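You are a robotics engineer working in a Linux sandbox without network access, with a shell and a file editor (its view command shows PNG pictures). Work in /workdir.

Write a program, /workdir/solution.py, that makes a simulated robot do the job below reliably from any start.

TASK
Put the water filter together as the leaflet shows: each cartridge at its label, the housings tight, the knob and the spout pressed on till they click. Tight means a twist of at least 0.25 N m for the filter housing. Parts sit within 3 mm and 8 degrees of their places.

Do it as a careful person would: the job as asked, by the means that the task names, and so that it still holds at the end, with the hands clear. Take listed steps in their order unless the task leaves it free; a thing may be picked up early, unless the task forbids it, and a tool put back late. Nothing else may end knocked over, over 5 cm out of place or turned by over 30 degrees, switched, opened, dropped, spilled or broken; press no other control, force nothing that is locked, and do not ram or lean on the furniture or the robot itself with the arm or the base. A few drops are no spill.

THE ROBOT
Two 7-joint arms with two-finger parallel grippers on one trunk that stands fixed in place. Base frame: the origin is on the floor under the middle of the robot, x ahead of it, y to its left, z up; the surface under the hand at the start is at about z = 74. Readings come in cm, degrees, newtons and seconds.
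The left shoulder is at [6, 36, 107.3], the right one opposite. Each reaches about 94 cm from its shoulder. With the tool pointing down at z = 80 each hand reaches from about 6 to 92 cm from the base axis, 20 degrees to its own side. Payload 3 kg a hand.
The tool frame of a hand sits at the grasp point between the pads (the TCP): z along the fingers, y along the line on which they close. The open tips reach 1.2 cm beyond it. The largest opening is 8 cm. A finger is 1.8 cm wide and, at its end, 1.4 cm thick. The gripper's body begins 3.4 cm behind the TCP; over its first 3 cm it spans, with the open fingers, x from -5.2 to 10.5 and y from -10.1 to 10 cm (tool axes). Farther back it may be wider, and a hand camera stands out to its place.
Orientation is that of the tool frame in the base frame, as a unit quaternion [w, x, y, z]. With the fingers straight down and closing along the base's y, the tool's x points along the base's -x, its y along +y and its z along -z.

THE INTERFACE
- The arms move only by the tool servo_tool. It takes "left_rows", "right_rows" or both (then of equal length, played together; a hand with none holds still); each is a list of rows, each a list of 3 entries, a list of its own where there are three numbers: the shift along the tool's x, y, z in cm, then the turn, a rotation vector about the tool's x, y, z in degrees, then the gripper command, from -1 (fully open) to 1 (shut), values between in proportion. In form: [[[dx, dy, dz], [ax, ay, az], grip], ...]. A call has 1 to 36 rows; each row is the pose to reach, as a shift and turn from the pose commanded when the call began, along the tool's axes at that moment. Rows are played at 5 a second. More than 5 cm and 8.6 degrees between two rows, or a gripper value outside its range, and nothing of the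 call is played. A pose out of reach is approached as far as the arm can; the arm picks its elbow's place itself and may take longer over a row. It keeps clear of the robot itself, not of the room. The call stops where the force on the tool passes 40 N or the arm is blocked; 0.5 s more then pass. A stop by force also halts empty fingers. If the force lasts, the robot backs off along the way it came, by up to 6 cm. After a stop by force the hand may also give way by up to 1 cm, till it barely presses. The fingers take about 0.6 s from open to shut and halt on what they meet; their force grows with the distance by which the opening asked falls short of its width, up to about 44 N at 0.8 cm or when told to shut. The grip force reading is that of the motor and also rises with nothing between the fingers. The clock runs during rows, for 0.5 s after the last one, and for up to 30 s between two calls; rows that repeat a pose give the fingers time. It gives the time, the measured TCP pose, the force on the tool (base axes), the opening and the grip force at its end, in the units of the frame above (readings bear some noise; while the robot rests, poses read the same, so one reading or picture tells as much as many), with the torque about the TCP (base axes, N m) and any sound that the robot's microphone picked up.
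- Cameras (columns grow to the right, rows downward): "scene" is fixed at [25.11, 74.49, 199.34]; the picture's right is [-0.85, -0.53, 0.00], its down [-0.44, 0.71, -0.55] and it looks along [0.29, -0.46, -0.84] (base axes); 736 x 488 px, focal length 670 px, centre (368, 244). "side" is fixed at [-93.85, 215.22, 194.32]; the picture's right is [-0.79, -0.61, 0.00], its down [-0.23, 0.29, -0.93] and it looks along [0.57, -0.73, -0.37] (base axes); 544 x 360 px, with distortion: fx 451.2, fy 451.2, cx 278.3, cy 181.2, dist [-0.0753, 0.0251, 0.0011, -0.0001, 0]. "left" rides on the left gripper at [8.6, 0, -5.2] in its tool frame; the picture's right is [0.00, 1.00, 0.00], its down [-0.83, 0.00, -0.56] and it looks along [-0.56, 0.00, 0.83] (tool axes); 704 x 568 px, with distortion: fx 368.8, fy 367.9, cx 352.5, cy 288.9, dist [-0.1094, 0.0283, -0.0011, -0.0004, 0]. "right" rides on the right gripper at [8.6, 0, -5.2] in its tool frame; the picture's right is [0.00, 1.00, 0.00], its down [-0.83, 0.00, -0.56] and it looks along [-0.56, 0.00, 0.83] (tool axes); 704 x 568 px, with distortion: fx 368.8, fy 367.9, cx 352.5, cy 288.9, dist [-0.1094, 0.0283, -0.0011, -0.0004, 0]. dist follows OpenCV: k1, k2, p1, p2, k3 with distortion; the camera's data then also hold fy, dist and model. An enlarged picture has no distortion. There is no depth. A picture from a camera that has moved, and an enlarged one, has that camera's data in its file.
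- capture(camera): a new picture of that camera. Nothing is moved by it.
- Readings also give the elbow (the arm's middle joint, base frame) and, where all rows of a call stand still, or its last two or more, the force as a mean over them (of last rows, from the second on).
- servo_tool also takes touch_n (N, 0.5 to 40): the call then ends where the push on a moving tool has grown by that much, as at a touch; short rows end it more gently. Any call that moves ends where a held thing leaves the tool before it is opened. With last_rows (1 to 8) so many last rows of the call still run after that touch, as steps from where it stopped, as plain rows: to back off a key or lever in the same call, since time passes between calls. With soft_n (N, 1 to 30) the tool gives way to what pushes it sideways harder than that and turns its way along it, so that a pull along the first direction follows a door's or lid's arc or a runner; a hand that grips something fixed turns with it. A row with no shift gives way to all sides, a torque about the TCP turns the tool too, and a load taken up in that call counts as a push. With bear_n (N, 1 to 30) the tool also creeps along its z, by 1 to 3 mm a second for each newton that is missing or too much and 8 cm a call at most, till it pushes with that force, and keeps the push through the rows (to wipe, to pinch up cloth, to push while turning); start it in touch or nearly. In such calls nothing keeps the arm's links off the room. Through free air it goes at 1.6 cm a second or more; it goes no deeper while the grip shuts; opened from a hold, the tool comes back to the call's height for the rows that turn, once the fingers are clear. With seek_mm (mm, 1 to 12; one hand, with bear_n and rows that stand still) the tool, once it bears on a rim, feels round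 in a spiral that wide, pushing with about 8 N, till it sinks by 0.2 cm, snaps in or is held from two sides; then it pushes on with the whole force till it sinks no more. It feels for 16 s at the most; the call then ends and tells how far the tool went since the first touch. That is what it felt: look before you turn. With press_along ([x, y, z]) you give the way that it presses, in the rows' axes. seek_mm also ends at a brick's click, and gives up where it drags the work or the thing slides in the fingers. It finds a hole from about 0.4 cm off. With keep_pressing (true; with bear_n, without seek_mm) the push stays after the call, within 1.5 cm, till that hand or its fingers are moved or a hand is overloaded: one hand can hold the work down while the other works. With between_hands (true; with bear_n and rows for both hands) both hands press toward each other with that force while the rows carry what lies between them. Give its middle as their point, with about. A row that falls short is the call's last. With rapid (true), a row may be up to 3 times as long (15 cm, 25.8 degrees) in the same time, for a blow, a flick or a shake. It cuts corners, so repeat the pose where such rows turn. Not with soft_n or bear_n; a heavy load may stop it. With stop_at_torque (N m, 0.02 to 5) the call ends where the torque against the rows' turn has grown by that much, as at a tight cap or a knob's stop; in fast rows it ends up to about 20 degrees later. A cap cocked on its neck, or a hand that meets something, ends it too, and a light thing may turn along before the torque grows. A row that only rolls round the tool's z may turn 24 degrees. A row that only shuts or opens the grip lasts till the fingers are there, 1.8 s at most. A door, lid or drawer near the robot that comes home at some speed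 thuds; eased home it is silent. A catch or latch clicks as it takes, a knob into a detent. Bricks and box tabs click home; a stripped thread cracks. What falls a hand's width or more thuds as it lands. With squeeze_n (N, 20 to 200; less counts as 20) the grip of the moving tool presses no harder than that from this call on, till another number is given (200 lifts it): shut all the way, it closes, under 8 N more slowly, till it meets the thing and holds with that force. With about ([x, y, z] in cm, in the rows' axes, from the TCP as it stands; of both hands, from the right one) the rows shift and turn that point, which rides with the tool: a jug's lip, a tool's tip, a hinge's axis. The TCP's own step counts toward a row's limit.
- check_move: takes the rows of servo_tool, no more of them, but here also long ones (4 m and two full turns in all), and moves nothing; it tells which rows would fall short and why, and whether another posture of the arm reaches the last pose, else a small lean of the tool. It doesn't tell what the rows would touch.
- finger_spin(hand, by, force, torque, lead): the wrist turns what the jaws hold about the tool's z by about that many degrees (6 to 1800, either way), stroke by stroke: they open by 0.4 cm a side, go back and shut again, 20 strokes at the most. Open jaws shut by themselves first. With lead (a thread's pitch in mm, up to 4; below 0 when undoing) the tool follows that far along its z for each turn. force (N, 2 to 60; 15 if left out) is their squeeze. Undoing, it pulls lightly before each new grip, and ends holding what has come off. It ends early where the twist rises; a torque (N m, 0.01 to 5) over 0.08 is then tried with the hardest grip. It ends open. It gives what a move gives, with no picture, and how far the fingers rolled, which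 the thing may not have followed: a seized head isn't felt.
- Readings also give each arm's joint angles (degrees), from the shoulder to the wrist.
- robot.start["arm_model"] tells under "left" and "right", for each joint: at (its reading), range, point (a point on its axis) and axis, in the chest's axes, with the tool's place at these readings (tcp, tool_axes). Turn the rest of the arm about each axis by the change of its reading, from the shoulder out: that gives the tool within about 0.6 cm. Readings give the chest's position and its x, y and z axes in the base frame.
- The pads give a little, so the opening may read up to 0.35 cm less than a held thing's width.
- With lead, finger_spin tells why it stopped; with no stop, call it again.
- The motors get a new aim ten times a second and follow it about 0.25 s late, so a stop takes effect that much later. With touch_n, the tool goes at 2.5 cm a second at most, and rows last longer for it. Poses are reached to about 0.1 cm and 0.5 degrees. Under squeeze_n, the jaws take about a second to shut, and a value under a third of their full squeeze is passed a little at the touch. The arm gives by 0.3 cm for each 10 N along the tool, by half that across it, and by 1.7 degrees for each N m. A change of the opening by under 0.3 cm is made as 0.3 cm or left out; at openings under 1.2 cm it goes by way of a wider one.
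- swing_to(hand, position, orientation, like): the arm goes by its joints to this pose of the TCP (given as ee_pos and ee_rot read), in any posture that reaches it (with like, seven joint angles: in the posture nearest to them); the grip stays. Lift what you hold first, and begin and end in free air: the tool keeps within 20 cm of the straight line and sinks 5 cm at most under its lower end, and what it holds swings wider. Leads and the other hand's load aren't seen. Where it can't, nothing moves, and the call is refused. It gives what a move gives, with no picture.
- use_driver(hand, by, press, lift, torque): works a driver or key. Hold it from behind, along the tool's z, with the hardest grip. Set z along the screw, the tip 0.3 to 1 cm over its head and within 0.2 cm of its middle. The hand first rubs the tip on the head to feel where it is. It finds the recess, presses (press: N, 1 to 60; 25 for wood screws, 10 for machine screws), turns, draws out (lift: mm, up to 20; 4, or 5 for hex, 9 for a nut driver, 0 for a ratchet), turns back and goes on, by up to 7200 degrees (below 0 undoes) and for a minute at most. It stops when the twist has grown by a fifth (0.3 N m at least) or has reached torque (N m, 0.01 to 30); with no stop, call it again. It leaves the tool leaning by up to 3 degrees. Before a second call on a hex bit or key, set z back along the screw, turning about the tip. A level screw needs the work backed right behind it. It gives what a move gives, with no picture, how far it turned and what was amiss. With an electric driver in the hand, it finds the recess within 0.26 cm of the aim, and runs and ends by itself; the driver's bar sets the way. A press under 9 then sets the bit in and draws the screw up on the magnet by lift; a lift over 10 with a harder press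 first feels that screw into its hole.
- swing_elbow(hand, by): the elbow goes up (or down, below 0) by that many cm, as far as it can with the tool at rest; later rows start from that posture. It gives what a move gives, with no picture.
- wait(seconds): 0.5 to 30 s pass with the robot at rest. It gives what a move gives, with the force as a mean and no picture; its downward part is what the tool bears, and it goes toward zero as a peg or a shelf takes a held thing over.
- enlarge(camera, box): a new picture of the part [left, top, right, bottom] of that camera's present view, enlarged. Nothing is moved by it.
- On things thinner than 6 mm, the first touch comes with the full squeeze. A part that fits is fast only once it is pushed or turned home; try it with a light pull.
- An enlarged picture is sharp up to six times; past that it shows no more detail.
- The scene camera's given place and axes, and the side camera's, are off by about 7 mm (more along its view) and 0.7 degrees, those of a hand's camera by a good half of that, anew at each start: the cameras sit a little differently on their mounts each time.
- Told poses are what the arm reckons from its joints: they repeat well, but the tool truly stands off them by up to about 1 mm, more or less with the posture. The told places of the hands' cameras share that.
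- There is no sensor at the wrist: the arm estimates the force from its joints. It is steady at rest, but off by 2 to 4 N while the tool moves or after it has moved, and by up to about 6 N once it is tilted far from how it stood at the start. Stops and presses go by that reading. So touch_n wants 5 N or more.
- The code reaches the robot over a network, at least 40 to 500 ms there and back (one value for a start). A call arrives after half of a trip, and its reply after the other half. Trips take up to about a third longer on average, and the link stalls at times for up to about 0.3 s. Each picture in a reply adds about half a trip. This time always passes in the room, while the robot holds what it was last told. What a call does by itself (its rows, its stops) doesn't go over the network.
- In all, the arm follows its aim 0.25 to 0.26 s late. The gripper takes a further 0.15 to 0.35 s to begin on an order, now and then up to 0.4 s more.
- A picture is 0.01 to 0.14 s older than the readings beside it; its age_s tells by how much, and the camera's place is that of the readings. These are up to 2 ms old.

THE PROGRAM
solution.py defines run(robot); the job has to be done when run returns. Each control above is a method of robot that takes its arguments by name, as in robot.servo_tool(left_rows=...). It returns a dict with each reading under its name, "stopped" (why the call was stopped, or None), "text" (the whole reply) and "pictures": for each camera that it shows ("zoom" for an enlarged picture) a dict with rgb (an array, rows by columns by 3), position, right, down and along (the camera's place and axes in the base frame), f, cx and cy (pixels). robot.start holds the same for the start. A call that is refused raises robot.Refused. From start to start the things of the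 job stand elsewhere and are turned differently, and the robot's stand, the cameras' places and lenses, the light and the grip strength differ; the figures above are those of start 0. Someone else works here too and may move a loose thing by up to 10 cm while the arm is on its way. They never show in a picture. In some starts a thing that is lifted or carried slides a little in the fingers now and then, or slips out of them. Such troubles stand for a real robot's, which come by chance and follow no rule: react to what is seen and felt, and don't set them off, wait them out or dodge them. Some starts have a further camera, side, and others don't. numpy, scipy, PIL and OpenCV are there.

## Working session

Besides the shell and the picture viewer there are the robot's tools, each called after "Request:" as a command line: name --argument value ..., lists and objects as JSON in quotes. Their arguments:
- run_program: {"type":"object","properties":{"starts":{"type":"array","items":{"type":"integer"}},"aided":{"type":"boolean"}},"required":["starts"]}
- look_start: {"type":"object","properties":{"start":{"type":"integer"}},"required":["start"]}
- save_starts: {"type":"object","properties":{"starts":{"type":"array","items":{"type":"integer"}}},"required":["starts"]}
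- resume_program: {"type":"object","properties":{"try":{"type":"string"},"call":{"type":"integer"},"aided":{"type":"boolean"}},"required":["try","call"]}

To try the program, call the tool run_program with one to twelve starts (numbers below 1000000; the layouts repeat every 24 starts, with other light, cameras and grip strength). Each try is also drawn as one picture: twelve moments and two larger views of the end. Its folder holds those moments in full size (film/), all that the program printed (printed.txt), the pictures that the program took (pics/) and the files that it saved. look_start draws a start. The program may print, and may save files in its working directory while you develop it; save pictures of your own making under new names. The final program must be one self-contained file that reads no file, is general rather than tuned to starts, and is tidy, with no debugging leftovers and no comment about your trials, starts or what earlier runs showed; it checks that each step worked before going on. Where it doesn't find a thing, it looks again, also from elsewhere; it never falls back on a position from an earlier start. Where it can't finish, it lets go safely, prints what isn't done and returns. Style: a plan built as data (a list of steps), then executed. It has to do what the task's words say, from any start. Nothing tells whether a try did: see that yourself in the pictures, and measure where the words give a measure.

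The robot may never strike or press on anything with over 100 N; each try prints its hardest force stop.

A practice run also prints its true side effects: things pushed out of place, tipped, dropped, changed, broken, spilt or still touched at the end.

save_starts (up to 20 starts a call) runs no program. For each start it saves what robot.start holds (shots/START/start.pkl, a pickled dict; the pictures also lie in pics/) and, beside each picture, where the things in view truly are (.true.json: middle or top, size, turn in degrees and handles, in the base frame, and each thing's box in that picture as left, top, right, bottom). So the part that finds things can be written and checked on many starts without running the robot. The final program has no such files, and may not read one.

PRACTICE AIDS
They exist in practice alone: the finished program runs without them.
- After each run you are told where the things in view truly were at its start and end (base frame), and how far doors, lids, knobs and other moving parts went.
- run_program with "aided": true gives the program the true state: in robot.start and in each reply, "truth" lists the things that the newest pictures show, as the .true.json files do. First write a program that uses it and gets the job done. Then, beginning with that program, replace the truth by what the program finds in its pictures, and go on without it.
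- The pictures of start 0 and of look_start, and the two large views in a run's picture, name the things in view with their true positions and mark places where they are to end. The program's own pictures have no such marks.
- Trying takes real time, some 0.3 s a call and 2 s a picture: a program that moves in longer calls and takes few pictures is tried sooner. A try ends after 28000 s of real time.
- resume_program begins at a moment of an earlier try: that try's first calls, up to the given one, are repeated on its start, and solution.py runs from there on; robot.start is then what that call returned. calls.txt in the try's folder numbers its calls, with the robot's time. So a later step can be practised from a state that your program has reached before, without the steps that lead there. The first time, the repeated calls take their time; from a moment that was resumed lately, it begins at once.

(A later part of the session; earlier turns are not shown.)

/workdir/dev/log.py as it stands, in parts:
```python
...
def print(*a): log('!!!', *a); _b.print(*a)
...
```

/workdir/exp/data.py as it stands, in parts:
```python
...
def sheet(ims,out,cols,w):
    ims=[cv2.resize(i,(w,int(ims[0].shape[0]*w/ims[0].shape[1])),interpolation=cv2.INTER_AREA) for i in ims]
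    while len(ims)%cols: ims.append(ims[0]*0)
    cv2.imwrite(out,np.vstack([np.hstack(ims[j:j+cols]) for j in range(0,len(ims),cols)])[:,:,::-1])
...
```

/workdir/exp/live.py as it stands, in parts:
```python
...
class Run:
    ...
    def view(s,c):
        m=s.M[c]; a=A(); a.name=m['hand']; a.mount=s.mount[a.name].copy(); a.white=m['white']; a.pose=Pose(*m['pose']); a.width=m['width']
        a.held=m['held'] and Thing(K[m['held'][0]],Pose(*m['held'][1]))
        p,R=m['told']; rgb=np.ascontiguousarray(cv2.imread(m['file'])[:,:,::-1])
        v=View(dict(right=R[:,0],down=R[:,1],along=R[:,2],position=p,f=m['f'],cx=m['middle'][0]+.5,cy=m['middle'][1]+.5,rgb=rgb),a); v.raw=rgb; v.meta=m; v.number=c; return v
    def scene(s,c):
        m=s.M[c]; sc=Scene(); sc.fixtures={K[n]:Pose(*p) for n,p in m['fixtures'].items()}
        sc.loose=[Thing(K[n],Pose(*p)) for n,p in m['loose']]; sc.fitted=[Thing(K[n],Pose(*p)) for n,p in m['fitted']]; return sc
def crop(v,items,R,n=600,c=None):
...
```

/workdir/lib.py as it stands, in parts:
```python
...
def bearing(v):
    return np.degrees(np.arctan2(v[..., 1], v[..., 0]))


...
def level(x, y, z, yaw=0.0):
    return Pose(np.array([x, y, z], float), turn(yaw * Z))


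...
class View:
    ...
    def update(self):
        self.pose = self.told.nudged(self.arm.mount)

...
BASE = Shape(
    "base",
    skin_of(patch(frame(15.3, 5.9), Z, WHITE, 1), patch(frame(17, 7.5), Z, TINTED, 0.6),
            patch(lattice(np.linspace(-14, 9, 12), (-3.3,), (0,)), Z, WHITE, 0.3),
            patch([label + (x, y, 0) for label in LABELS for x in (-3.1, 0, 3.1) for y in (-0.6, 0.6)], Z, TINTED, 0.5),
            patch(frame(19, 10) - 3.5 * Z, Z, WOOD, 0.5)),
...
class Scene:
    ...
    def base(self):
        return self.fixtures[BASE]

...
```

Request:
run_program --starts '[48,49,52,54,56,59]' --aided true

```text
start 48: the program ran to its end; ended at 236 s after 143 calls; force stops 0; side effects: none; picture: runs/030_start48/film.png
truly, at the start (base frame, cm): filter base middle [68.6, 4.6, 77.1], turned -84.0 degrees; housing seal middle [63.3, 45.0, 76.3], turned -95.0 degrees; sediment cartridge middle [75.8, 37.2, 79.9], turned -57.0 degrees; housing seal middle [62.5, 36.5, 76.3], turned -95.0 degrees; carbon cartridge middle [74.8, 26.6, 79.9], turned -159.0 degrees; housing seal middle [61.8, 28.1, 76.3], turned -95.0 degrees; mineral cartridge middle [75.9, 45.8, 79.9], turned -137.0 degrees; spout collar middle [80.6, -36.5, 74.7], turned -17.0 degrees; filter housing middle [72.4, -19.3, 80.8], turned -89.0 degrees; filter housing middle [73.3, -30.5, 78.1], turned 82.0 degrees; filter housing middle [71.5, -52.4, 76.9], turned 101.0 degrees; flow knob middle [59.6, -27.7, 76.3], turned 2.0 degrees; swivel spout middle [61.5, -35.9, 83.2], turned -89.0 degrees; cartridge board middle [67.5, 36.1, 75.2], turned -95.0 degrees; housing board middle [67.1, -28.2, 76.3], turned -89.0 degrees
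truly, at the end (base frame, cm): filter base middle [68.6, 4.6, 77.1], turned -84.0 degrees; housing seal middle [63.3, 45.0, 76.3], turned -95.0 degrees; sediment cartridge middle [75.8, 37.2, 79.9], turned -57.0 degrees; housing seal middle [62.5, 36.5, 76.3], turned -95.0 degrees; carbon cartridge middle [74.8, 26.6, 79.9], turned -159.0 degrees; housing seal middle [61.8, 28.1, 76.3], turned -95.0 degrees; mineral cartridge middle [75.9, 45.8, 79.9], turned -137.0 degrees; spout collar middle [80.6, -36.5, 74.7], turned -17.0 degrees; filter housing middle [72.4, -19.3, 80.8], turned -89.0 degrees; filter housing middle [69.4, -29.9, 78.0], turned 171.0 degrees; filter housing middle [71.5, -52.4, 76.9], turned 101.0 degrees; flow knob middle [59.6, -27.7, 76.3], turned 2.0 degrees; swivel spout middle [63.8, -9.1, 85.6], turned -73.0 degrees

start 49: the program ran to its end; ended at 518 s after 301 calls; force stops 0; side effects: none; picture: runs/030_start49/film.png
truly, at the start (base frame, cm): filter base middle [74.2, -0.9, 77.1], turned -86.0 degrees; housing seal middle [74.1, 39.1, 76.3], turned -97.0 degrees; sediment cartridge middle [86.3, 27.9, 79.9], turned 14.0 degrees; housing seal middle [73.1, 30.6, 76.3], turned -97.0 degrees; carbon cartridge middle [86.1, 18.5, 79.9], turned -153.0 degrees; housing seal middle [72.1, 22.2, 76.3], turned -97.0 degrees; mineral cartridge middle [80.8, 32.9, 79.9], turned 2.0 degrees; spout collar middle [65.3, -29.1, 75.5], turned 66.0 degrees; filter housing middle [75.0, -25.0, 78.0], turned 179.0 degrees; filter housing middle [92.2, -35.6, 76.9], turned -31.0 degrees; filter housing middle [77.7, -47.6, 77.7], turned -158.0 degrees; flow knob middle [68.4, -24.1, 76.3], turned 27.0 degrees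; swivel spout middle [68.5, -40.0, 83.2], turned -99.0 degrees; cartridge board middle [78.0, 30.1, 75.2], turned -97.0 degrees; housing board middle [75.5, -33.6, 76.3], turned -99.0 degrees
truly, at the end (base frame, cm): filter base middle [74.1, -0.9, 77.1], turned -87.0 degrees; housing seal middle [74.1, 39.1, 76.3], turned -97.0 degrees; sediment cartridge middle [86.3, 27.9, 79.9], turned 14.0 degrees; housing seal middle [73.1, 30.6, 76.3], turned -97.0 degrees; carbon cartridge middle [86.1, 18.5, 79.9], turned -153.0 degrees; housing seal middle [72.1, 22.2, 76.3], turned -97.0 degrees; mineral cartridge middle [80.8, 32.9, 79.9], turned 2.0 degrees; spout collar middle [65.3, -29.1, 75.5], turned 66.0 degrees; filter housing middle [75.0, -25.0, 78.0], turned 179.0 degrees; filter housing middle [92.2, -35.6, 76.9], turned -31.0 degrees; filter housing middle [77.7, -47.6, 77.7], turned -158.0 degrees; flow knob middle [68.4, -24.1, 76.3], turned 27.0 degrees; swivel spout middle [68.6, -14.4, 85.6], turned -75.0 degrees
spout clicked into the socket: the spout points aside
spout clicked into the socket: the spout points aside
spout clicked into the socket: the spout points aside
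spout clicked into the socket: the spout points aside

start 52: the program ran to its end; ended at 412 s after 250 calls; force stops 0; side effects: none; picture: runs/030_start52/film.png
truly, at the start (base frame, cm): filter base middle [66.6, -1.2, 77.1], turned -85.0 degrees; housing seal middle [62.4, 38.5, 76.3], turned -90.0 degrees; sediment cartridge middle [70.6, 25.5, 79.9], turned 80.0 degrees; housing seal middle [62.4, 30.0, 76.3], turned -90.0 degrees; carbon cartridge middle [82.6, 21.8, 75.9], turned 88.0 degrees; housing seal middle [62.4, 21.5, 76.3], turned -90.0 degrees; mineral cartridge middle [81.6, 30.1, 78.7], turned -140.0 degrees; spout collar middle [52.5, -39.3, 74.7], turned 9.0 degrees; filter housing middle [69.1, -23.9, 78.1], turned 16.0 degrees; filter housing middle [73.6, -32.2, 80.8], turned -88.0 degrees; filter housing middle [75.3, -40.1, 78.0], turned -4.0 degrees; flow knob middle [55.4, -24.2, 75.1], turned -2.0 degrees; swivel spout middle [62.5, -40.0, 83.2], turned -88.0 degrees; housing board middle [68.1, -32.4, 76.3], turned -88.0 degrees; cartridge board middle [67.4, 30.0, 75.2], turned -90.0 degrees
truly, at the end (base frame, cm): filter base middle [66.6, -1.2, 77.1], turned -85.0 degrees; housing seal middle [62.4, 38.5, 76.3], turned -90.0 degrees; sediment cartridge middle [70.6, 25.5, 79.9], turned 80.0 degrees; housing seal middle [62.4, 30.0, 76.3], turned -90.0 degrees; carbon cartridge middle [82.6, 21.8, 75.9], turned 88.0 degrees; housing seal middle [62.4, 21.5, 76.3], turned -90.0 degrees; mineral cartridge middle [81.6, 30.1, 78.7], turned -140.0 degrees; spout collar middle [52.5, -39.3, 74.7], turned 9.0 degrees; filter housing middle [69.1, -23.9, 78.1], turned 16.0 degrees; filter housing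 middle [73.6, -32.2, 80.8], turned -88.0 degrees; filter housing middle [75.3, -40.1, 78.0], turned -4.0 degrees; flow knob middle [55.4, -24.2, 75.1], turned -2.0 degrees; swivel spout middle [62.5, -40.0, 83.2], turned -88.0 degrees
spout clicked into the socket: the right camera could not be calibrated
spout clicked into the socket: the right camera could not be calibrated
spout clicked into the socket: the right camera could not be calibrated
spout clicked into the socket: the right camera could not be calibrated

start 54: the program ran to its end; ended at 528 s after 344 calls; force stops 0; side effects: none; picture: runs/030_start54/film.png
truly, at the start (base frame, cm): filter base middle [68.0, 0.0, 77.1], turned -94.0 degrees; housing seal middle [62.7, 41.3, 76.3], turned -97.0 degrees; sediment cartridge middle [70.1, 34.1, 79.9], turned -176.0 degrees; housing seal middle [61.6, 32.8, 76.3], turned -97.0 degrees; carbon cartridge middle [73.9, 22.2, 79.9], turned -130.0 degrees; housing seal middle [60.6, 24.4, 76.3], turned -97.0 degrees; mineral cartridge middle [77.3, 48.6, 75.9], turned 173.0 degrees; spout collar middle [56.3, -17.8, 74.7], turned -23.0 degrees; filter housing middle [73.4, -25.0, 80.8], turned -88.0 degrees; filter housing middle [73.7, -33.8, 80.8], turned -88.0 degrees; filter housing middle [68.9, -49.2, 76.9], turned 178.0 degrees; flow knob middle [54.5, -24.3, 75.1], turned -83.0 degrees; swivel spout middle [62.6, -41.6, 83.2], turned -88.0 degrees; cartridge board middle [66.6, 32.2, 75.2], turned -97.0 degrees; housing board middle [68.2, -33.9, 76.3], turned -88.0 degrees; water filter leaflet middle [90.8, -1.8, 87.3], turned -91.0 degrees
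truly, at the end (base frame, cm): filter base middle [67.8, 0.1, 77.1], turned -95.0 degrees; housing seal middle [62.7, 41.3, 76.3], turned -97.0 degrees; sediment cartridge middle [70.1, 34.1, 79.9], turned -176.0 degrees; housing seal middle [61.6, 32.8, 76.3], turned -97.0 degrees; carbon cartridge middle [73.9, 22.2, 79.9], turned -130.0 degrees; housing seal middle [60.6, 24.4, 76.3], turned -97.0 degrees; mineral cartridge middle [77.3, 48.6, 75.9], turned 173.0 degrees; spout collar middle [56.3, -17.8, 74.7], turned -23.0 degrees; filter housing middle [73.4, -25.0, 80.8], turned -88.0 degrees; filter housing middle [73.7, -33.8, 80.8], turned -88.0 degrees; filter housing middle [68.9, -49.2, 76.9], turned 178.0 degrees; flow knob middle [54.5, -24.3, 75.1], turned -83.0 degrees; swivel spout middle [60.4, -12.6, 85.6], turned -83.0 degrees
spout clicked into the socket: the spout points aside
spout clicked into the socket: the spout points aside
spout clicked into the socket: the spout points aside
spout clicked into the socket: the spout points aside

start 56: the program ran to its end; ended at 421 s after 239 calls; force stops 0; side effects: none; picture: runs/030_start56/film.png
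truly, at the start (base frame, cm): filter base middle [65.1, 4.7, 77.1], turned -96.0 degrees; housing seal middle [62.4, 43.5, 76.3], turned -90.0 degrees; sediment cartridge middle [74.9, 38.4, 79.9], turned 106.0 degrees; housing seal middle [62.4, 35.0, 76.3], turned -90.0 degrees; carbon cartridge middle [73.7, 28.1, 79.9], turned 125.0 degrees; housing seal middle [62.4, 26.5, 76.3], turned -90.0 degrees; mineral cartridge middle [81.3, 40.1, 78.7], turned -64.0 degrees; spout collar middle [52.6, -9.9, 74.7], turned 1.0 degrees; filter housing middle [75.5, -19.3, 78.0], turned 148.0 degrees; filter housing middle [72.9, -28.0, 80.8], turned -90.0 degrees; filter housing middle [81.5, -40.9, 76.9], turned 69.0 degrees; flow knob middle [64.7, -22.2, 76.3], turned -155.0 degrees; swivel spout middle [61.6, -35.5, 83.2], turned -90.0 degrees; cartridge board middle [67.4, 35.0, 75.2], turned -90.0 degrees; housing board middle [67.4, -28.0, 76.3], turned -90.0 degrees
truly, at the end (base frame, cm): filter base middle [65.1, 4.7, 77.1], turned -96.0 degrees; housing seal middle [62.4, 43.5, 76.3], turned -90.0 degrees; sediment cartridge middle [74.9, 38.4, 79.9], turned 106.0 degrees; housing seal middle [62.4, 35.0, 76.3], turned -90.0 degrees; carbon cartridge middle [73.7, 28.1, 79.9], turned 125.0 degrees; housing seal middle [62.4, 26.5, 76.3], turned -90.0 degrees; mineral cartridge middle [81.3, 40.1, 78.7], turned -64.0 degrees; spout collar middle [52.6, -9.9, 74.7], turned 1.0 degrees; filter housing middle [75.2, -20.4, 77.9], turned 150.0 degrees; filter housing middle [73.9, -29.5, 80.8], turned -85.0 degrees; filter housing middle [83.1, -41.5, 76.9], turned -20.0 degrees; flow knob middle [65.2, -24.5, 76.3], turned -150.0 degrees; swivel spout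 middle [57.6, -7.1, 85.6], turned -97.0 degrees
spout clicked into the socket: the spout slipped out of the fingers

start 59: the program ran to its end; ended at 505 s after 288 calls; force stops 0; side effects: none; picture: runs/030_start59/film.png
truly, at the start (base frame, cm): filter base middle [69.2, -0.8, 77.1], turned -85.0 degrees; housing seal middle [61.5, 40.3, 76.3], turned -89.0 degrees; sediment cartridge middle [83.7, 29.3, 75.9], turned 87.0 degrees; housing seal middle [61.7, 31.8, 76.3], turned -89.0 degrees; carbon cartridge middle [75.0, 22.5, 79.9], turned 47.0 degrees; housing seal middle [61.9, 23.3, 76.3], turned -89.0 degrees; mineral cartridge middle [69.1, 43.3, 79.9], turned -5.0 degrees; spout collar middle [53.6, -17.4, 74.7], turned 150.0 degrees; filter housing middle [73.3, -26.0, 78.1], turned -82.0 degrees; filter housing middle [90.6, -32.6, 76.9], turned -153.0 degrees; filter housing middle [72.1, -49.5, 77.5], turned -91.0 degrees; flow knob middle [57.6, -34.0, 76.3], turned 20.0 degrees; swivel spout middle [61.6, -40.5, 83.2], turned -90.0 degrees; cartridge board middle [66.7, 31.9, 75.2], turned -89.0 degrees; housing board middle [67.4, -33.0, 76.3], turned -90.0 degrees; water filter leaflet middle [89.5, -3.4, 87.3], turned -89.0 degrees
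truly, at the end (base frame, cm): filter base middle [69.2, -0.8, 77.1], turned -85.0 degrees; housing seal middle [61.5, 40.3, 76.3], turned -89.0 degrees; sediment cartridge middle [83.7, 29.3, 75.9], turned 87.0 degrees; housing seal middle [61.7, 31.8, 76.3], turned -89.0 degrees; carbon cartridge middle [75.0, 22.5, 79.9], turned 47.0 degrees; housing seal middle [61.9, 23.3, 76.3], turned -89.0 degrees; mineral cartridge middle [69.1, 43.3, 79.9], turned -5.0 degrees; spout collar middle [53.5, -17.5, 74.7], turned 149.0 degrees; filter housing middle [68.6, -27.0, 78.1], turned -167.0 degrees; filter housing middle [90.6, -32.6, 76.9], turned -153.0 degrees; filter housing middle [72.6, -49.5, 77.4], turned -31.0 degrees; flow knob middle [57.6, -34.0, 76.3], turned 20.0 degrees; swivel spout middle [71.5, -13.8, 85.5], turned 84.0 degrees
spout clicked into the socket: the spout slipped out of the fingers
spout clicked into the socket: the spout is not where it was
spout clicked into the socket: no part for it can be taken
spout clicked into the socket: no part for it can be taken
```

```bash
cd /workdir; head -30 runs/030_start52/log.txt | cut -c1-250; echo; grep -v "TRUE d.*tilt.*yaw.*[0-9]\.0$" runs/030_start48/log.txt | cut -c1-220 | tail -32
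```

```text
    0 c0    MODE [np.str_('yaw'), 'off']
    0 c0    ===== spout clicked into the socket real 0 cpu 1
    4 c3         swing_to right [ -4. -47.  -0. 158.  -0.  69.  -4.] 
   38 c26        swing_to right [  7. -37.   1. 150.   1.  68.   8.] 
   99 c61        swing_to right [ 26.  21.   1. 103.  -6.  59. -55.] 
   99 c62     fit calibrate base [46, 49, 52] share 0.44 moved [-1.13 -0.27  0.03] [0.   0.   0.41] at [65.11 -1.59 77.53] TRUE d [ 1.49  0.39 -0.43] tilt 0 yaw -85.0 yaw -85.2
   99 c62   !!! spout clicked into the socket: the right camera could not be calibrated
  105 c65        swing_to right [  1. -42.   0. 156.  -1.  65.  -6.] 
  141 c89        swing_to right [  7. -37.   0. 150.   0.  68.   8.] 
  203 c124       swing_to right [ 25.  21.   1. 103.  -7.  59. -55.] 
  203 c125    fit calibrate base [109, 112, 115] share 0.50 moved [ 1.93 -0.53 -0.01] [-0.   -0.   -0.07] at [68.2  -1.87 77.49] TRUE d [-1.6   0.67 -0.39] tilt 0 yaw -85.0 yaw -85.5
  203 c125  !!! spout clicked into the socket: the right camera could not be calibrated
  209 c128       swing_to right [  2. -42.  -0. 156.  -1.  65.  -6.] 
  295 c179       swing_to right [ 29.  31.   0. 102.   3.  51.  28.] 
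  304 c186    fit calibrate base [170, 173, 176] share 0.46 moved [-0.01  0.07 -0.02] [-0.   -0.   -0.06] at [66.23 -1.25 77.48] TRUE d [ 0.37  0.05 -0.38] tilt 0 yaw -85.0 yaw -85.5
  304 c186  !!! spout clicked into the socket: the right camera could not be calibrated
  343 c211       swing_to right [  6. -37.   1. 150.   1.  68.   7.] 
  405 c246       swing_to right [ 26.  21.   1. 103.  -6.  59. -55.] 
  405 c247    fit calibrate base [231, 234, 237] share 0.47 moved [-0.34  1.34 -0.01] [ 0.   -0.   -0.15] at [65.94 -0.   77.49] TRUE d [ 0.66 -1.2  -0.39] tilt 0 yaw -85.0 yaw -85.5
  405 c247  !!! spout clicked into the socket: the right camera could not be calibrated
  405 c247  RESULT False
  405 c247  FINAL [38.22 -6.91  5.7 ] -88.0 -85.0
  412 c250       swing_to right [ -4. -47.  -0. 158.  -0.  69.  -4.] 
  412 c250  END real 614 cpu 50

  101 c81     move fit t right spout [ 65.04 -35.76  83.3 ] cost 5.3 pick[tw 180 lean 0] put[tw 185 lean 0] [66.61 -8.16 91.3 ] 0.2s
  135 c89     fit track ? [86, 89] share 0.62 moved [-0.06  0.06 -0.  ] [-0.    0.   -0.07] at [ 67.01 -28.15  75.2 ]  
  135 c89     track spout [ 65.06 -35.66  83.3 ] tilt 0 TRUE d [-3.56 -0.24 -0.1 ] tilt 1 yaw -89.0 0.4s
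  135 c89     move fit t right spout [ 65.06 -35.66  83.3 ] cost 5.4 pick[tw 181 lean 0] put[tw 185 lean 0] [66.61 -8.16 91.3 ] 0.2s
  144 c93        servo r {'touch_n': 9} [ 64.61 -35.64  90.39] F [-1.1, 1.8, -0.1] w 2.56 gf 0.1 
  145 c94        servo r {'touch_n': 7} [ 64.62 -35.68  88.93] F [-2.2, 1.9, 0.2] w 2.56 gf 0.0 
  147 c95        servo r {'squeeze_n': 40} [ 64.62 -35.69  88.94] F [-1.7, 1.6, 0.3] w 1.13 gf 41.1 
  148 c96        wait r {'seconds': 0.5} [ 64.62 -35.69  88.94] F [-1.9, 1.7, 0.6] w 1.13 gf 40.8 
  156 c100       swing_to right [  24.   28.    2.   98.   -1.   54. -161.] 
  156 c101    see_held spout [101] share 0.60 moved [-0.02 -0.01  0.  ] [0.22 0.04 0.  ] TRUE d [-0.02  0.01 -0.08] tilt 1 yaw -84.0 est tilt 0.3 yaw -84.1
  156 c101    fit track_base base [101] share 0.93 moved [-0.02  0.07 -0.  ] [-0.   -0.    0.48] at [68.54  4.68 77.5 ] TRUE d [ 0.06 -0.08 -0.4 ] tilt 0 yaw -84.0 yaw -83.6
  158 c103  ######## YAW
  158 c103  ######## OFF
  161 c105       servo r {'touch_n': 6} [67.34 -8.3  93.43] F [-1.3, 1.0, -0.2] w 1.13 gf 40.9 stopped in row 7 (right hand): the force on the tool changed by as much as was asked; the 
  165 c107       servo r {'touch_n': 6} [67.63 -8.3  93.41] F [-1.3, 0.7, -2.1] w 1.13 gf 41.3 stopped in row 9 (right hand): the force on the tool changed by as much as was asked; the 
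  169 c109       servo r {'touch_n': 6} [67.53 -8.01 93.43] F [-0.5, 1.1, -0.4] w 1.13 gf 41.4 stopped in row 9 (right hand): the force on the tool changed by as much as was asked; the 
  173 c111       servo r {'touch_n': 6} [67.19 -8.03 93.42] F [-0.9, 1.0, -0.2] w 1.13 gf 41.3 stopped in row 9 (right hand): the force on the tool changed by as much as was asked; the 
  177 c113       servo r {'touch_n': 6} [66.93 -8.31 93.26] F [-1.7, 0.6, -1.3] w 1.13 gf 41.4 stopped in row 9 (right hand): the force on the tool changed by as much as was asked; the 
  180 c115       servo r {'touch_n': 6} [67.14 -8.64 93.43] F [-0.9, 1.2, -0.2] w 1.13 gf 41.0 stopped in row 8 (right hand): the force on the tool changed by as much as was asked; the 
  184 c117       servo r {'touch_n': 6} [67.56 -8.61 93.42] F [-1.2, 1.8, 0.5] w 1.13 gf 41.2 stopped in row 9 (right hand): the force on the tool changed by as much as was asked; the 
  188 c119       servo r {'touch_n': 6} [68.07 -8.36 93.43] F [-1.3, 2.6, -0.8] w 1.13 gf 41.4 stopped in row 9 (right hand): the force on the tool changed by as much as was asked; the 
  192 c121       servo r {'touch_n': 6} [67.91 -7.88 93.43] F [-0.2, 0.7, 0.8] w 1.13 gf 41.2 stopped in row 9 (right hand): the force on the tool changed by as much as was asked; the 
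  196 c123       servo r {'touch_n': 6} [67.58 -7.64 93.43] F [-2.2, 1.1, 1.2] w 1.13 gf 41.0 stopped in row 8 (right hand): the force on the tool changed by as much as was asked; the 
  199 c125       servo r {'touch_n': 6} [67.1  -7.63 93.41] F [-0.5, 0.7, 2.0] w 1.13 gf 40.8 stopped in row 8 (right hand): the force on the tool changed by as much as was asked; the 
  203 c127       servo r {'touch_n': 6} [66.75 -7.88 93.2 ] F [-0.7, 0.8, -0.2] w 1.13 gf 41.1 stopped in row 9 (right hand): the force on the tool changed by as much as was asked; the 
  208 c129       servo r {'touch_n': 6} [66.66 -8.29 91.34] F [-0.4, 0.7, 0.2] w 1.13 gf 40.5 stopped in row 13 (right hand): the force on the tool changed by as much as was asked; the
  212 c130       servo r {'bear_n': 25, 'press_along': [-0.0, -0.01, 1.0]} [66.92 -8.18 91.22] F [-1.4, 0.0, 25.0] w 1.13 gf 41.0  heard: snap
  229 c139    fit track_base base [136, 139] share 0.92 moved [-0.05 -0.04 -0.  ] [-0. -0. -0.] at [68.49  4.64 77.5 ] TRUE d [ 0.11 -0.04 -0.4 ] tilt 0 yaw -84.0 yaw -83.6
  229 c139  RESULT True
  229 c139  FINAL [13.13 -6.19  8.1 ] -73.0 -84.0
  234 c142       swing_to right [  1. -42.  -1. 156.  -0.  66.  -6.] 
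  236 c143  END real 412 cpu 39
```

```bash
cd /workdir/exp; export OMP_NUM_THREADS=1 OPENBLAS_NUM_THREADS=1; cat > t34.py <<'E'
from live import *
R=Run('030_start52'); C=sorted(R.M); print(C[:20]); ims=[]
cs=[c for c in C if 46<=c<=62]
for c in cs:
    v=R.view(c); v.arm.mount[:]=0; v.update(); ims.append(crop(v,[(BASE,level(66.6,-1.2,77.5,-85))],15,600))
print(R.scene(46).base.p,bearing(R.scene(46).base.R[:,0]),[R.M[c]['mount'] for c in C[::8]])
sheet(ims,'../v/a.png',3,600)
E
python3 t34.py
```

```text
[6, 9, 12, 15, 18, 21, 28, 31, 34, 37, 40, 43, 46, 49, 52, 55, 58, 62, 69, 72]
[66.25 -1.32 77.5 ] -85.6028552551816 [array([0., 0., 0., 0., 0., 0.]), array([0., 0., 0., 0., 0., 0.]), array([0., 0., 0., 0., 0., 0.]), array([ 0.6 , -1.02,  0.35, -0.01,  0.07, -0.18]), array([ 0.6 , -1.02,  0.35, -0.01,  0.07, -0.18]), array([0., 0., 0., 0., 0., 0.]), array([-0.15,  0.73,  0.84, -0.31, -0.37, -0.01]), array([0., 0., 0., 0., 0., 0.]), array([-0.02,  0.61,  1.63, -0.19, -0.32, -0.04])]
```

View /workdir/v/a.png

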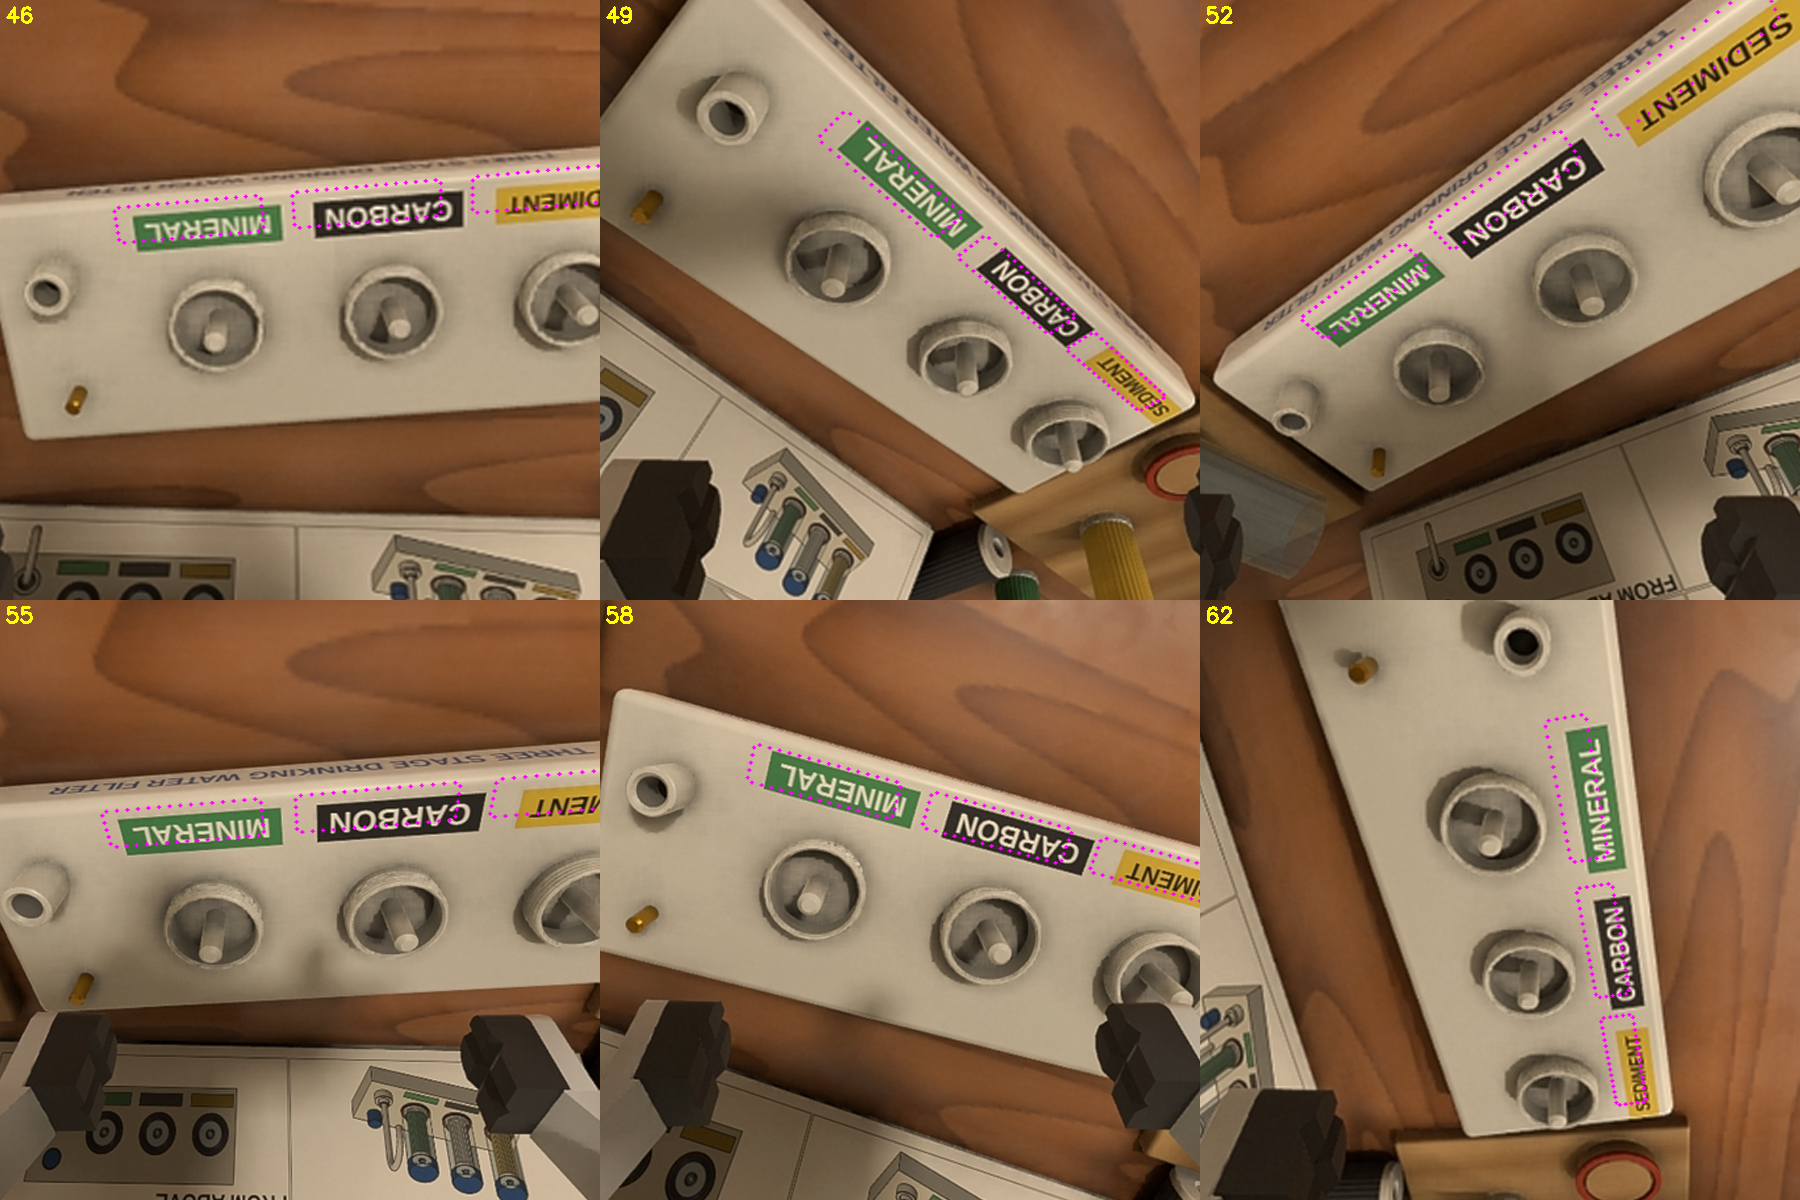

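```bash
cd /workdir; for s in 56 59; do echo == $s; awk '/DROP/,0' runs/030_start$s/log.txt | grep -vE "^ +[0-9]+ c[0-9]+ +(housing|seal|knob|collar|sediment|carbon|mineral)|swing_to|fit track_base|wait" | cut -c1-215 | head -48; done; grep "housing" runs/030_start48/log.txt | cut -c1-150
```

```text
== 56
  181 c110  ######## DROP [28.56  0.54 18.86]
  186 c114    see_held spout [114] share 0.02 moved [0. 0. 0.] [0. 0. 0.] TRUE d [ -3.07 -20.6  -13.82] tilt 97 yaw 11.0 est tilt 0.3 yaw -95.6
  192 c117       servo r {'touch_n': 6} [60.69 -7.26 90.78] F [0.4, -1.3, 2.1] w 0.0 gf 18.6 
  192 c117  !!! spout clicked into the socket: the spout slipped out of the fingers
  250 c161  parts (19 s cpu, total 62)
  250 c161       spout [ 55.45 -31.07  75.49] tilt 97 TRUE d [-0.95  3.37  0.01] tilt 97 yaw 11.0
  250 c161    move stand t right spout [ 55.45 -31.07  75.49] cost 17.4 pick[tw 196 lean 3] put[tw 87 lean 100] [61.09 -8.47 87.52] 0.8s
  284 c167    fit track ? [164, 167] share 0.67 moved [-0.03  0.03 -0.  ] [ 0.   -0.    0.09] at [ 67.32 -27.95  75.2 ]  
  284 c167    track spout [ 55.42 -31.06  75.53] tilt 97 TRUE d [-0.92  3.36 -0.03] tilt 97 yaw 11.0 5.7s
  284 c167    move stand t right spout [ 55.42 -31.06  75.53] cost 17.5 pick[tw 196 lean 2] put[tw 87 lean 100] [61.09 -8.47 87.52] 0.8s
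  298 c171    fit confirm spout [171] share 0.46 moved [-0.09 -0.1   0.  ] [0.   0.   1.71] at [ 55.33 -31.16  75.53] TRUE d [ 0.31  0.05 -0.21] tilt 97 yaw 11.0 yaw 40.5
  301 c172       servo r {'touch_n': 9} [ 53.48 -31.74  77.75] F [1.0, -1.9, 2.6] w 2.64 gf 0.2 
  303 c173       servo r {'touch_n': 7} [ 53.44 -31.85  76.33] F [1.1, -1.9, -0.2] w 2.64 gf 0.1 
  309 c178       servo r {'squeeze_n': 40} [ 53.44 -31.78  76.15] F [0.5, -1.3, 0.4] w 1.12 gf 23.8 
  322 c185    see_held spout [185] share 0.49 moved [ 0.03 -0.01 -0.02] [-0.28  1.15 -0.  ] TRUE d [-0.13  0.27 -0.03] tilt 1 yaw 87.0 est tilt 1.2 yaw 84.6
  326 c187       servo r {'touch_n': 6} [61.05 -8.31 87.74] F [0.4, 0.8, 1.6] w 1.12 gf 24.0 stopped in row 9 (right hand): the force on the tool changed by as much as was asked; the 
  330 c190    move fit t left spout [61.1  -7.41 85.83] cost 3.0 pick[tw -5 lean 0] put[tw -185 lean 0] [60.69 -7.42 91.3 ] 0.3s
  350 c201    fit track ? [198, 201] share 0.11 moved [ 0.28 -0.36  0.  ] [-0.   -0.    0.73] at [ 67.6  -28.31  75.2 ]  
  350 c201    fit standing_spout spout [198, 201] share 0.36 moved [ 0.06 -0.07 -0.  ] [0.42 0.36 0.61] at [61.2  -7.53 85.6 ] TRUE d [ 0.22 -0.13 -0.08] tilt 3 yaw 83.0 yaw 84.6
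  350 c201    track spout [61.2  -7.53 85.6 ] tilt 1 TRUE d [ 3.8  -0.47 -0.1 ] tilt 3 yaw 83.0 0.4s
  350 c201    move fit t left spout [61.2  -7.53 85.6 ] cost 3.0 pick[tw -5 lean 0] put[tw -185 lean 0] [60.69 -7.42 91.3 ] 0.3s
  359 c205       servo l {'touch_n': 9} [61.66 -7.64 92.69] F [1.0, 0.4, 1.2] w 2.64 gf 0.1 
  360 c206       servo l {'touch_n': 7} [61.68 -7.66 91.15] F [-0.4, 0.1, 0.3] w 2.64 gf 0.1 
  365 c210       servo l {'squeeze_n': 40} [61.71 -7.63 91.16] F [0.4, 1.0, 0.2] w 1.16 gf 24.5 
  379 c217    see_held spout [217] share 0.50 moved [ 0.25 -0.   -0.02] [ 0.23  2.18 -0.  ] TRUE d [-0.53  0.05  0.12] tilt 3 yaw -97.0 est tilt 2.3 yaw -95.6
  387 c223       servo l {'touch_n': 6} [60.64 -7.37 93.23] F [-0.1, 1.2, 0.6] w 1.16 gf 23.7 stopped in row 7 (left hand): the force on the tool changed by as much as was asked; the c
  392 c225       servo l {'touch_n': 6} [60.95 -7.38 91.15] F [0.0, 0.0, 1.8] w 1.16 gf 24.0 stopped in row 14 (left hand): the force on the tool changed by as much as was asked; the 
  396 c226       servo l {'bear_n': 25, 'press_along': [0.04, -0.01, 1.0]} [61.22 -7.5  90.51] F [-0.3, 1.9, 24.3] w 1.16 gf 24.1  heard: snap
  413 c235    fit standing_spout spout [232, 235] share 0.51 moved [ 0.03  0.01 -0.  ] [0.06 0.21 2.12] at [61.09 -7.48 85.6 ] TRUE d [ 0.08 -0.05 -0.01] tilt 0 yaw -97.0 yaw -96.9
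  413 c235  RESULT True
  413 c235  FINAL [12.47 -6.28  8.1 ] -97.0 -96.0
  420 c239  END real 707 cpu 75
== 59
  177 c110  ######## DROP [17.43 -4.05 18.99]
  180 c114    see_held spout [114] share 0.10 moved [0. 0. 0.] [0. 0. 0.] TRUE d [ -5.39   5.28 -14.68] tilt 90 yaw -44.0 est tilt 0.2 yaw -84.9
  188 c119       servo r {'touch_n': 6} [ 67.23 -13.47  90.87] F [0.0, -0.4, 0.3] w 0.0 gf 24.5 
  188 c119  !!! spout clicked into the socket: the spout slipped out of the fingers
  243 c162  parts (20 s cpu, total 67)
  243 c162       spout [55.71 -6.63 74.71] tilt 90 TRUE d [ 2.79 -2.07 -0.11] tilt 90 yaw -44.0
  243 c162    move stand t left spout [55.71 -6.63 74.71] cost 6.5 pick[tw -127 lean 29] put[tw -112 lean 60] [ 67.85 -12.64  88.28] 2.0s
  286 c173    fit track ? [169, 173] share 0.56 moved [ 0.11  0.12 -0.  ] [-0.   -0.   -0.27] at [ 67.39 -32.89  75.2 ]  
  286 c173    track spout [55.7  -6.53 74.7 ] tilt 90 TRUE d [ 2.8  -2.17 -0.1 ] tilt 90 yaw -44.0 7.1s
  286 c173    move stand t left spout [55.7  -6.53 74.7 ] cost 6.6 pick[tw -127 lean 29] put[tw -106 lean 60] [ 67.74 -12.6   88.28] 2.1s
  299 c176    fit confirm spout [176] share 0.56 moved [-0.16 -0.09 -0.  ] [ 0.    0.   -0.08] at [55.53 -6.62 74.7 ] TRUE d [ 0.11  0.11 -0.05] tilt 90 yaw -44.0 yaw -31.3
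  302 c177       servo l {'touch_n': 9} [53.92 -8.71 77.29] F [0.4, 0.0, 1.7] w 2.62 gf 0.1 
  304 c178       servo l {'touch_n': 7} [53.99 -8.73 75.66] F [1.1, -1.3, 2.7] w 2.62 gf 0.1 
  310 c183       servo l {'squeeze_n': 40} [53.97 -8.6  75.58] F [-0.8, -1.6, 2.4] w 1.1 gf 35.4 
  322 c191    see_held spout [191] share 0.42 moved [0.03 0.03 0.01] [-0.56 -0.48 -0.  ] TRUE d [-0.12 -0.01 -0.02] tilt 0 yaw 74.0 est tilt 0.6 yaw 73.7
  327 c193       servo l {'touch_n': 6} [ 67.68 -12.74  88.36] F [0.2, -1.5, 1.3] w 1.1 gf 34.9 stopped in row 10 (left hand): the force on the tool changed by as much as was asked; the 
  331 c196    move fit t right spout [ 67.46 -13.56  85.8 ] cost 3.0 pick[tw -16 lean 0] put[tw 185 lean 0] [ 67.01 -13.61  91.3 ] 0.2s
  346 c205    fit track ? [201, 205] share 0.87 moved [ 0.01 -0.22 -0.  ] [0.   0.   0.09] at [ 67.4  -33.11  75.2 ]  
  346 c205    fit standing_spout spout [201, 205] share 0.32 moved [ 0.19  0.03 -0.  ] [-0.27  1.08  4.9 ] at [ 67.64 -13.53  85.6 ] TRUE d [ 5.26 -3.58 -0.11] tilt 4 yaw 84.0 yaw -157.1
  346 c205  !!! spout clicked into the socket: the spout is not where it was
  396 c246    fit standing_spout spout [211, 214, 217] share 0.34 moved [ 0.18 -0.17 -0.  ] [1.23 1.22 1.49] at [ 67.64 -13.75  85.6 ] TRUE d [ 0.27 -0.15 -0.02] tilt 4 yaw 84.0 yaw 91.5
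  396 c246  parts (27 s cpu, total 115)
  396 c246       spout [ 81.48 -61.92  74.65] tilt 91 TRUE d [-9.98 48.12 10.85] tilt 4 yaw 84.0
  396 c246  !!! spout clicked into the socket: no part for it can be taken
  472 c286    fit standing_spout spout [251, 254, 257] share 0.34 moved [ 0.24 -0.08 -0.  ] [ 0.67  1.46 -0.79] at [ 67.68 -13.64  85.6 ] TRUE d [ 0.23  0.08 -0.  ] tilt 4 yaw 84.0 yaw 86.2
  472 c286  parts (28 s cpu, total 152)
  472 c286  !!! spout clicked into the socket: no part for it can be taken
  472 c286  RESULT False
  472 c286  FINAL [13.11  1.22  8.  ] 84.0 -85.0
  505 c288  END real 875 cpu 152
  101 c81        housing [ 72.43 -19.28  80.82] tilt 0 TRUE d [-0.03 -0.02 -0.02] tilt 0 yaw -89.0
  101 c81        housing [ 73.45 -30.5   78.05] tilt 90 TRUE d [-0.15  0.    0.05] tilt 89 yaw 82.0
  101 c81        housing [ 71.53 -52.4   76.85] tilt 90 TRUE d [-0.03  0.    0.05] tilt 89 yaw 101.0
```

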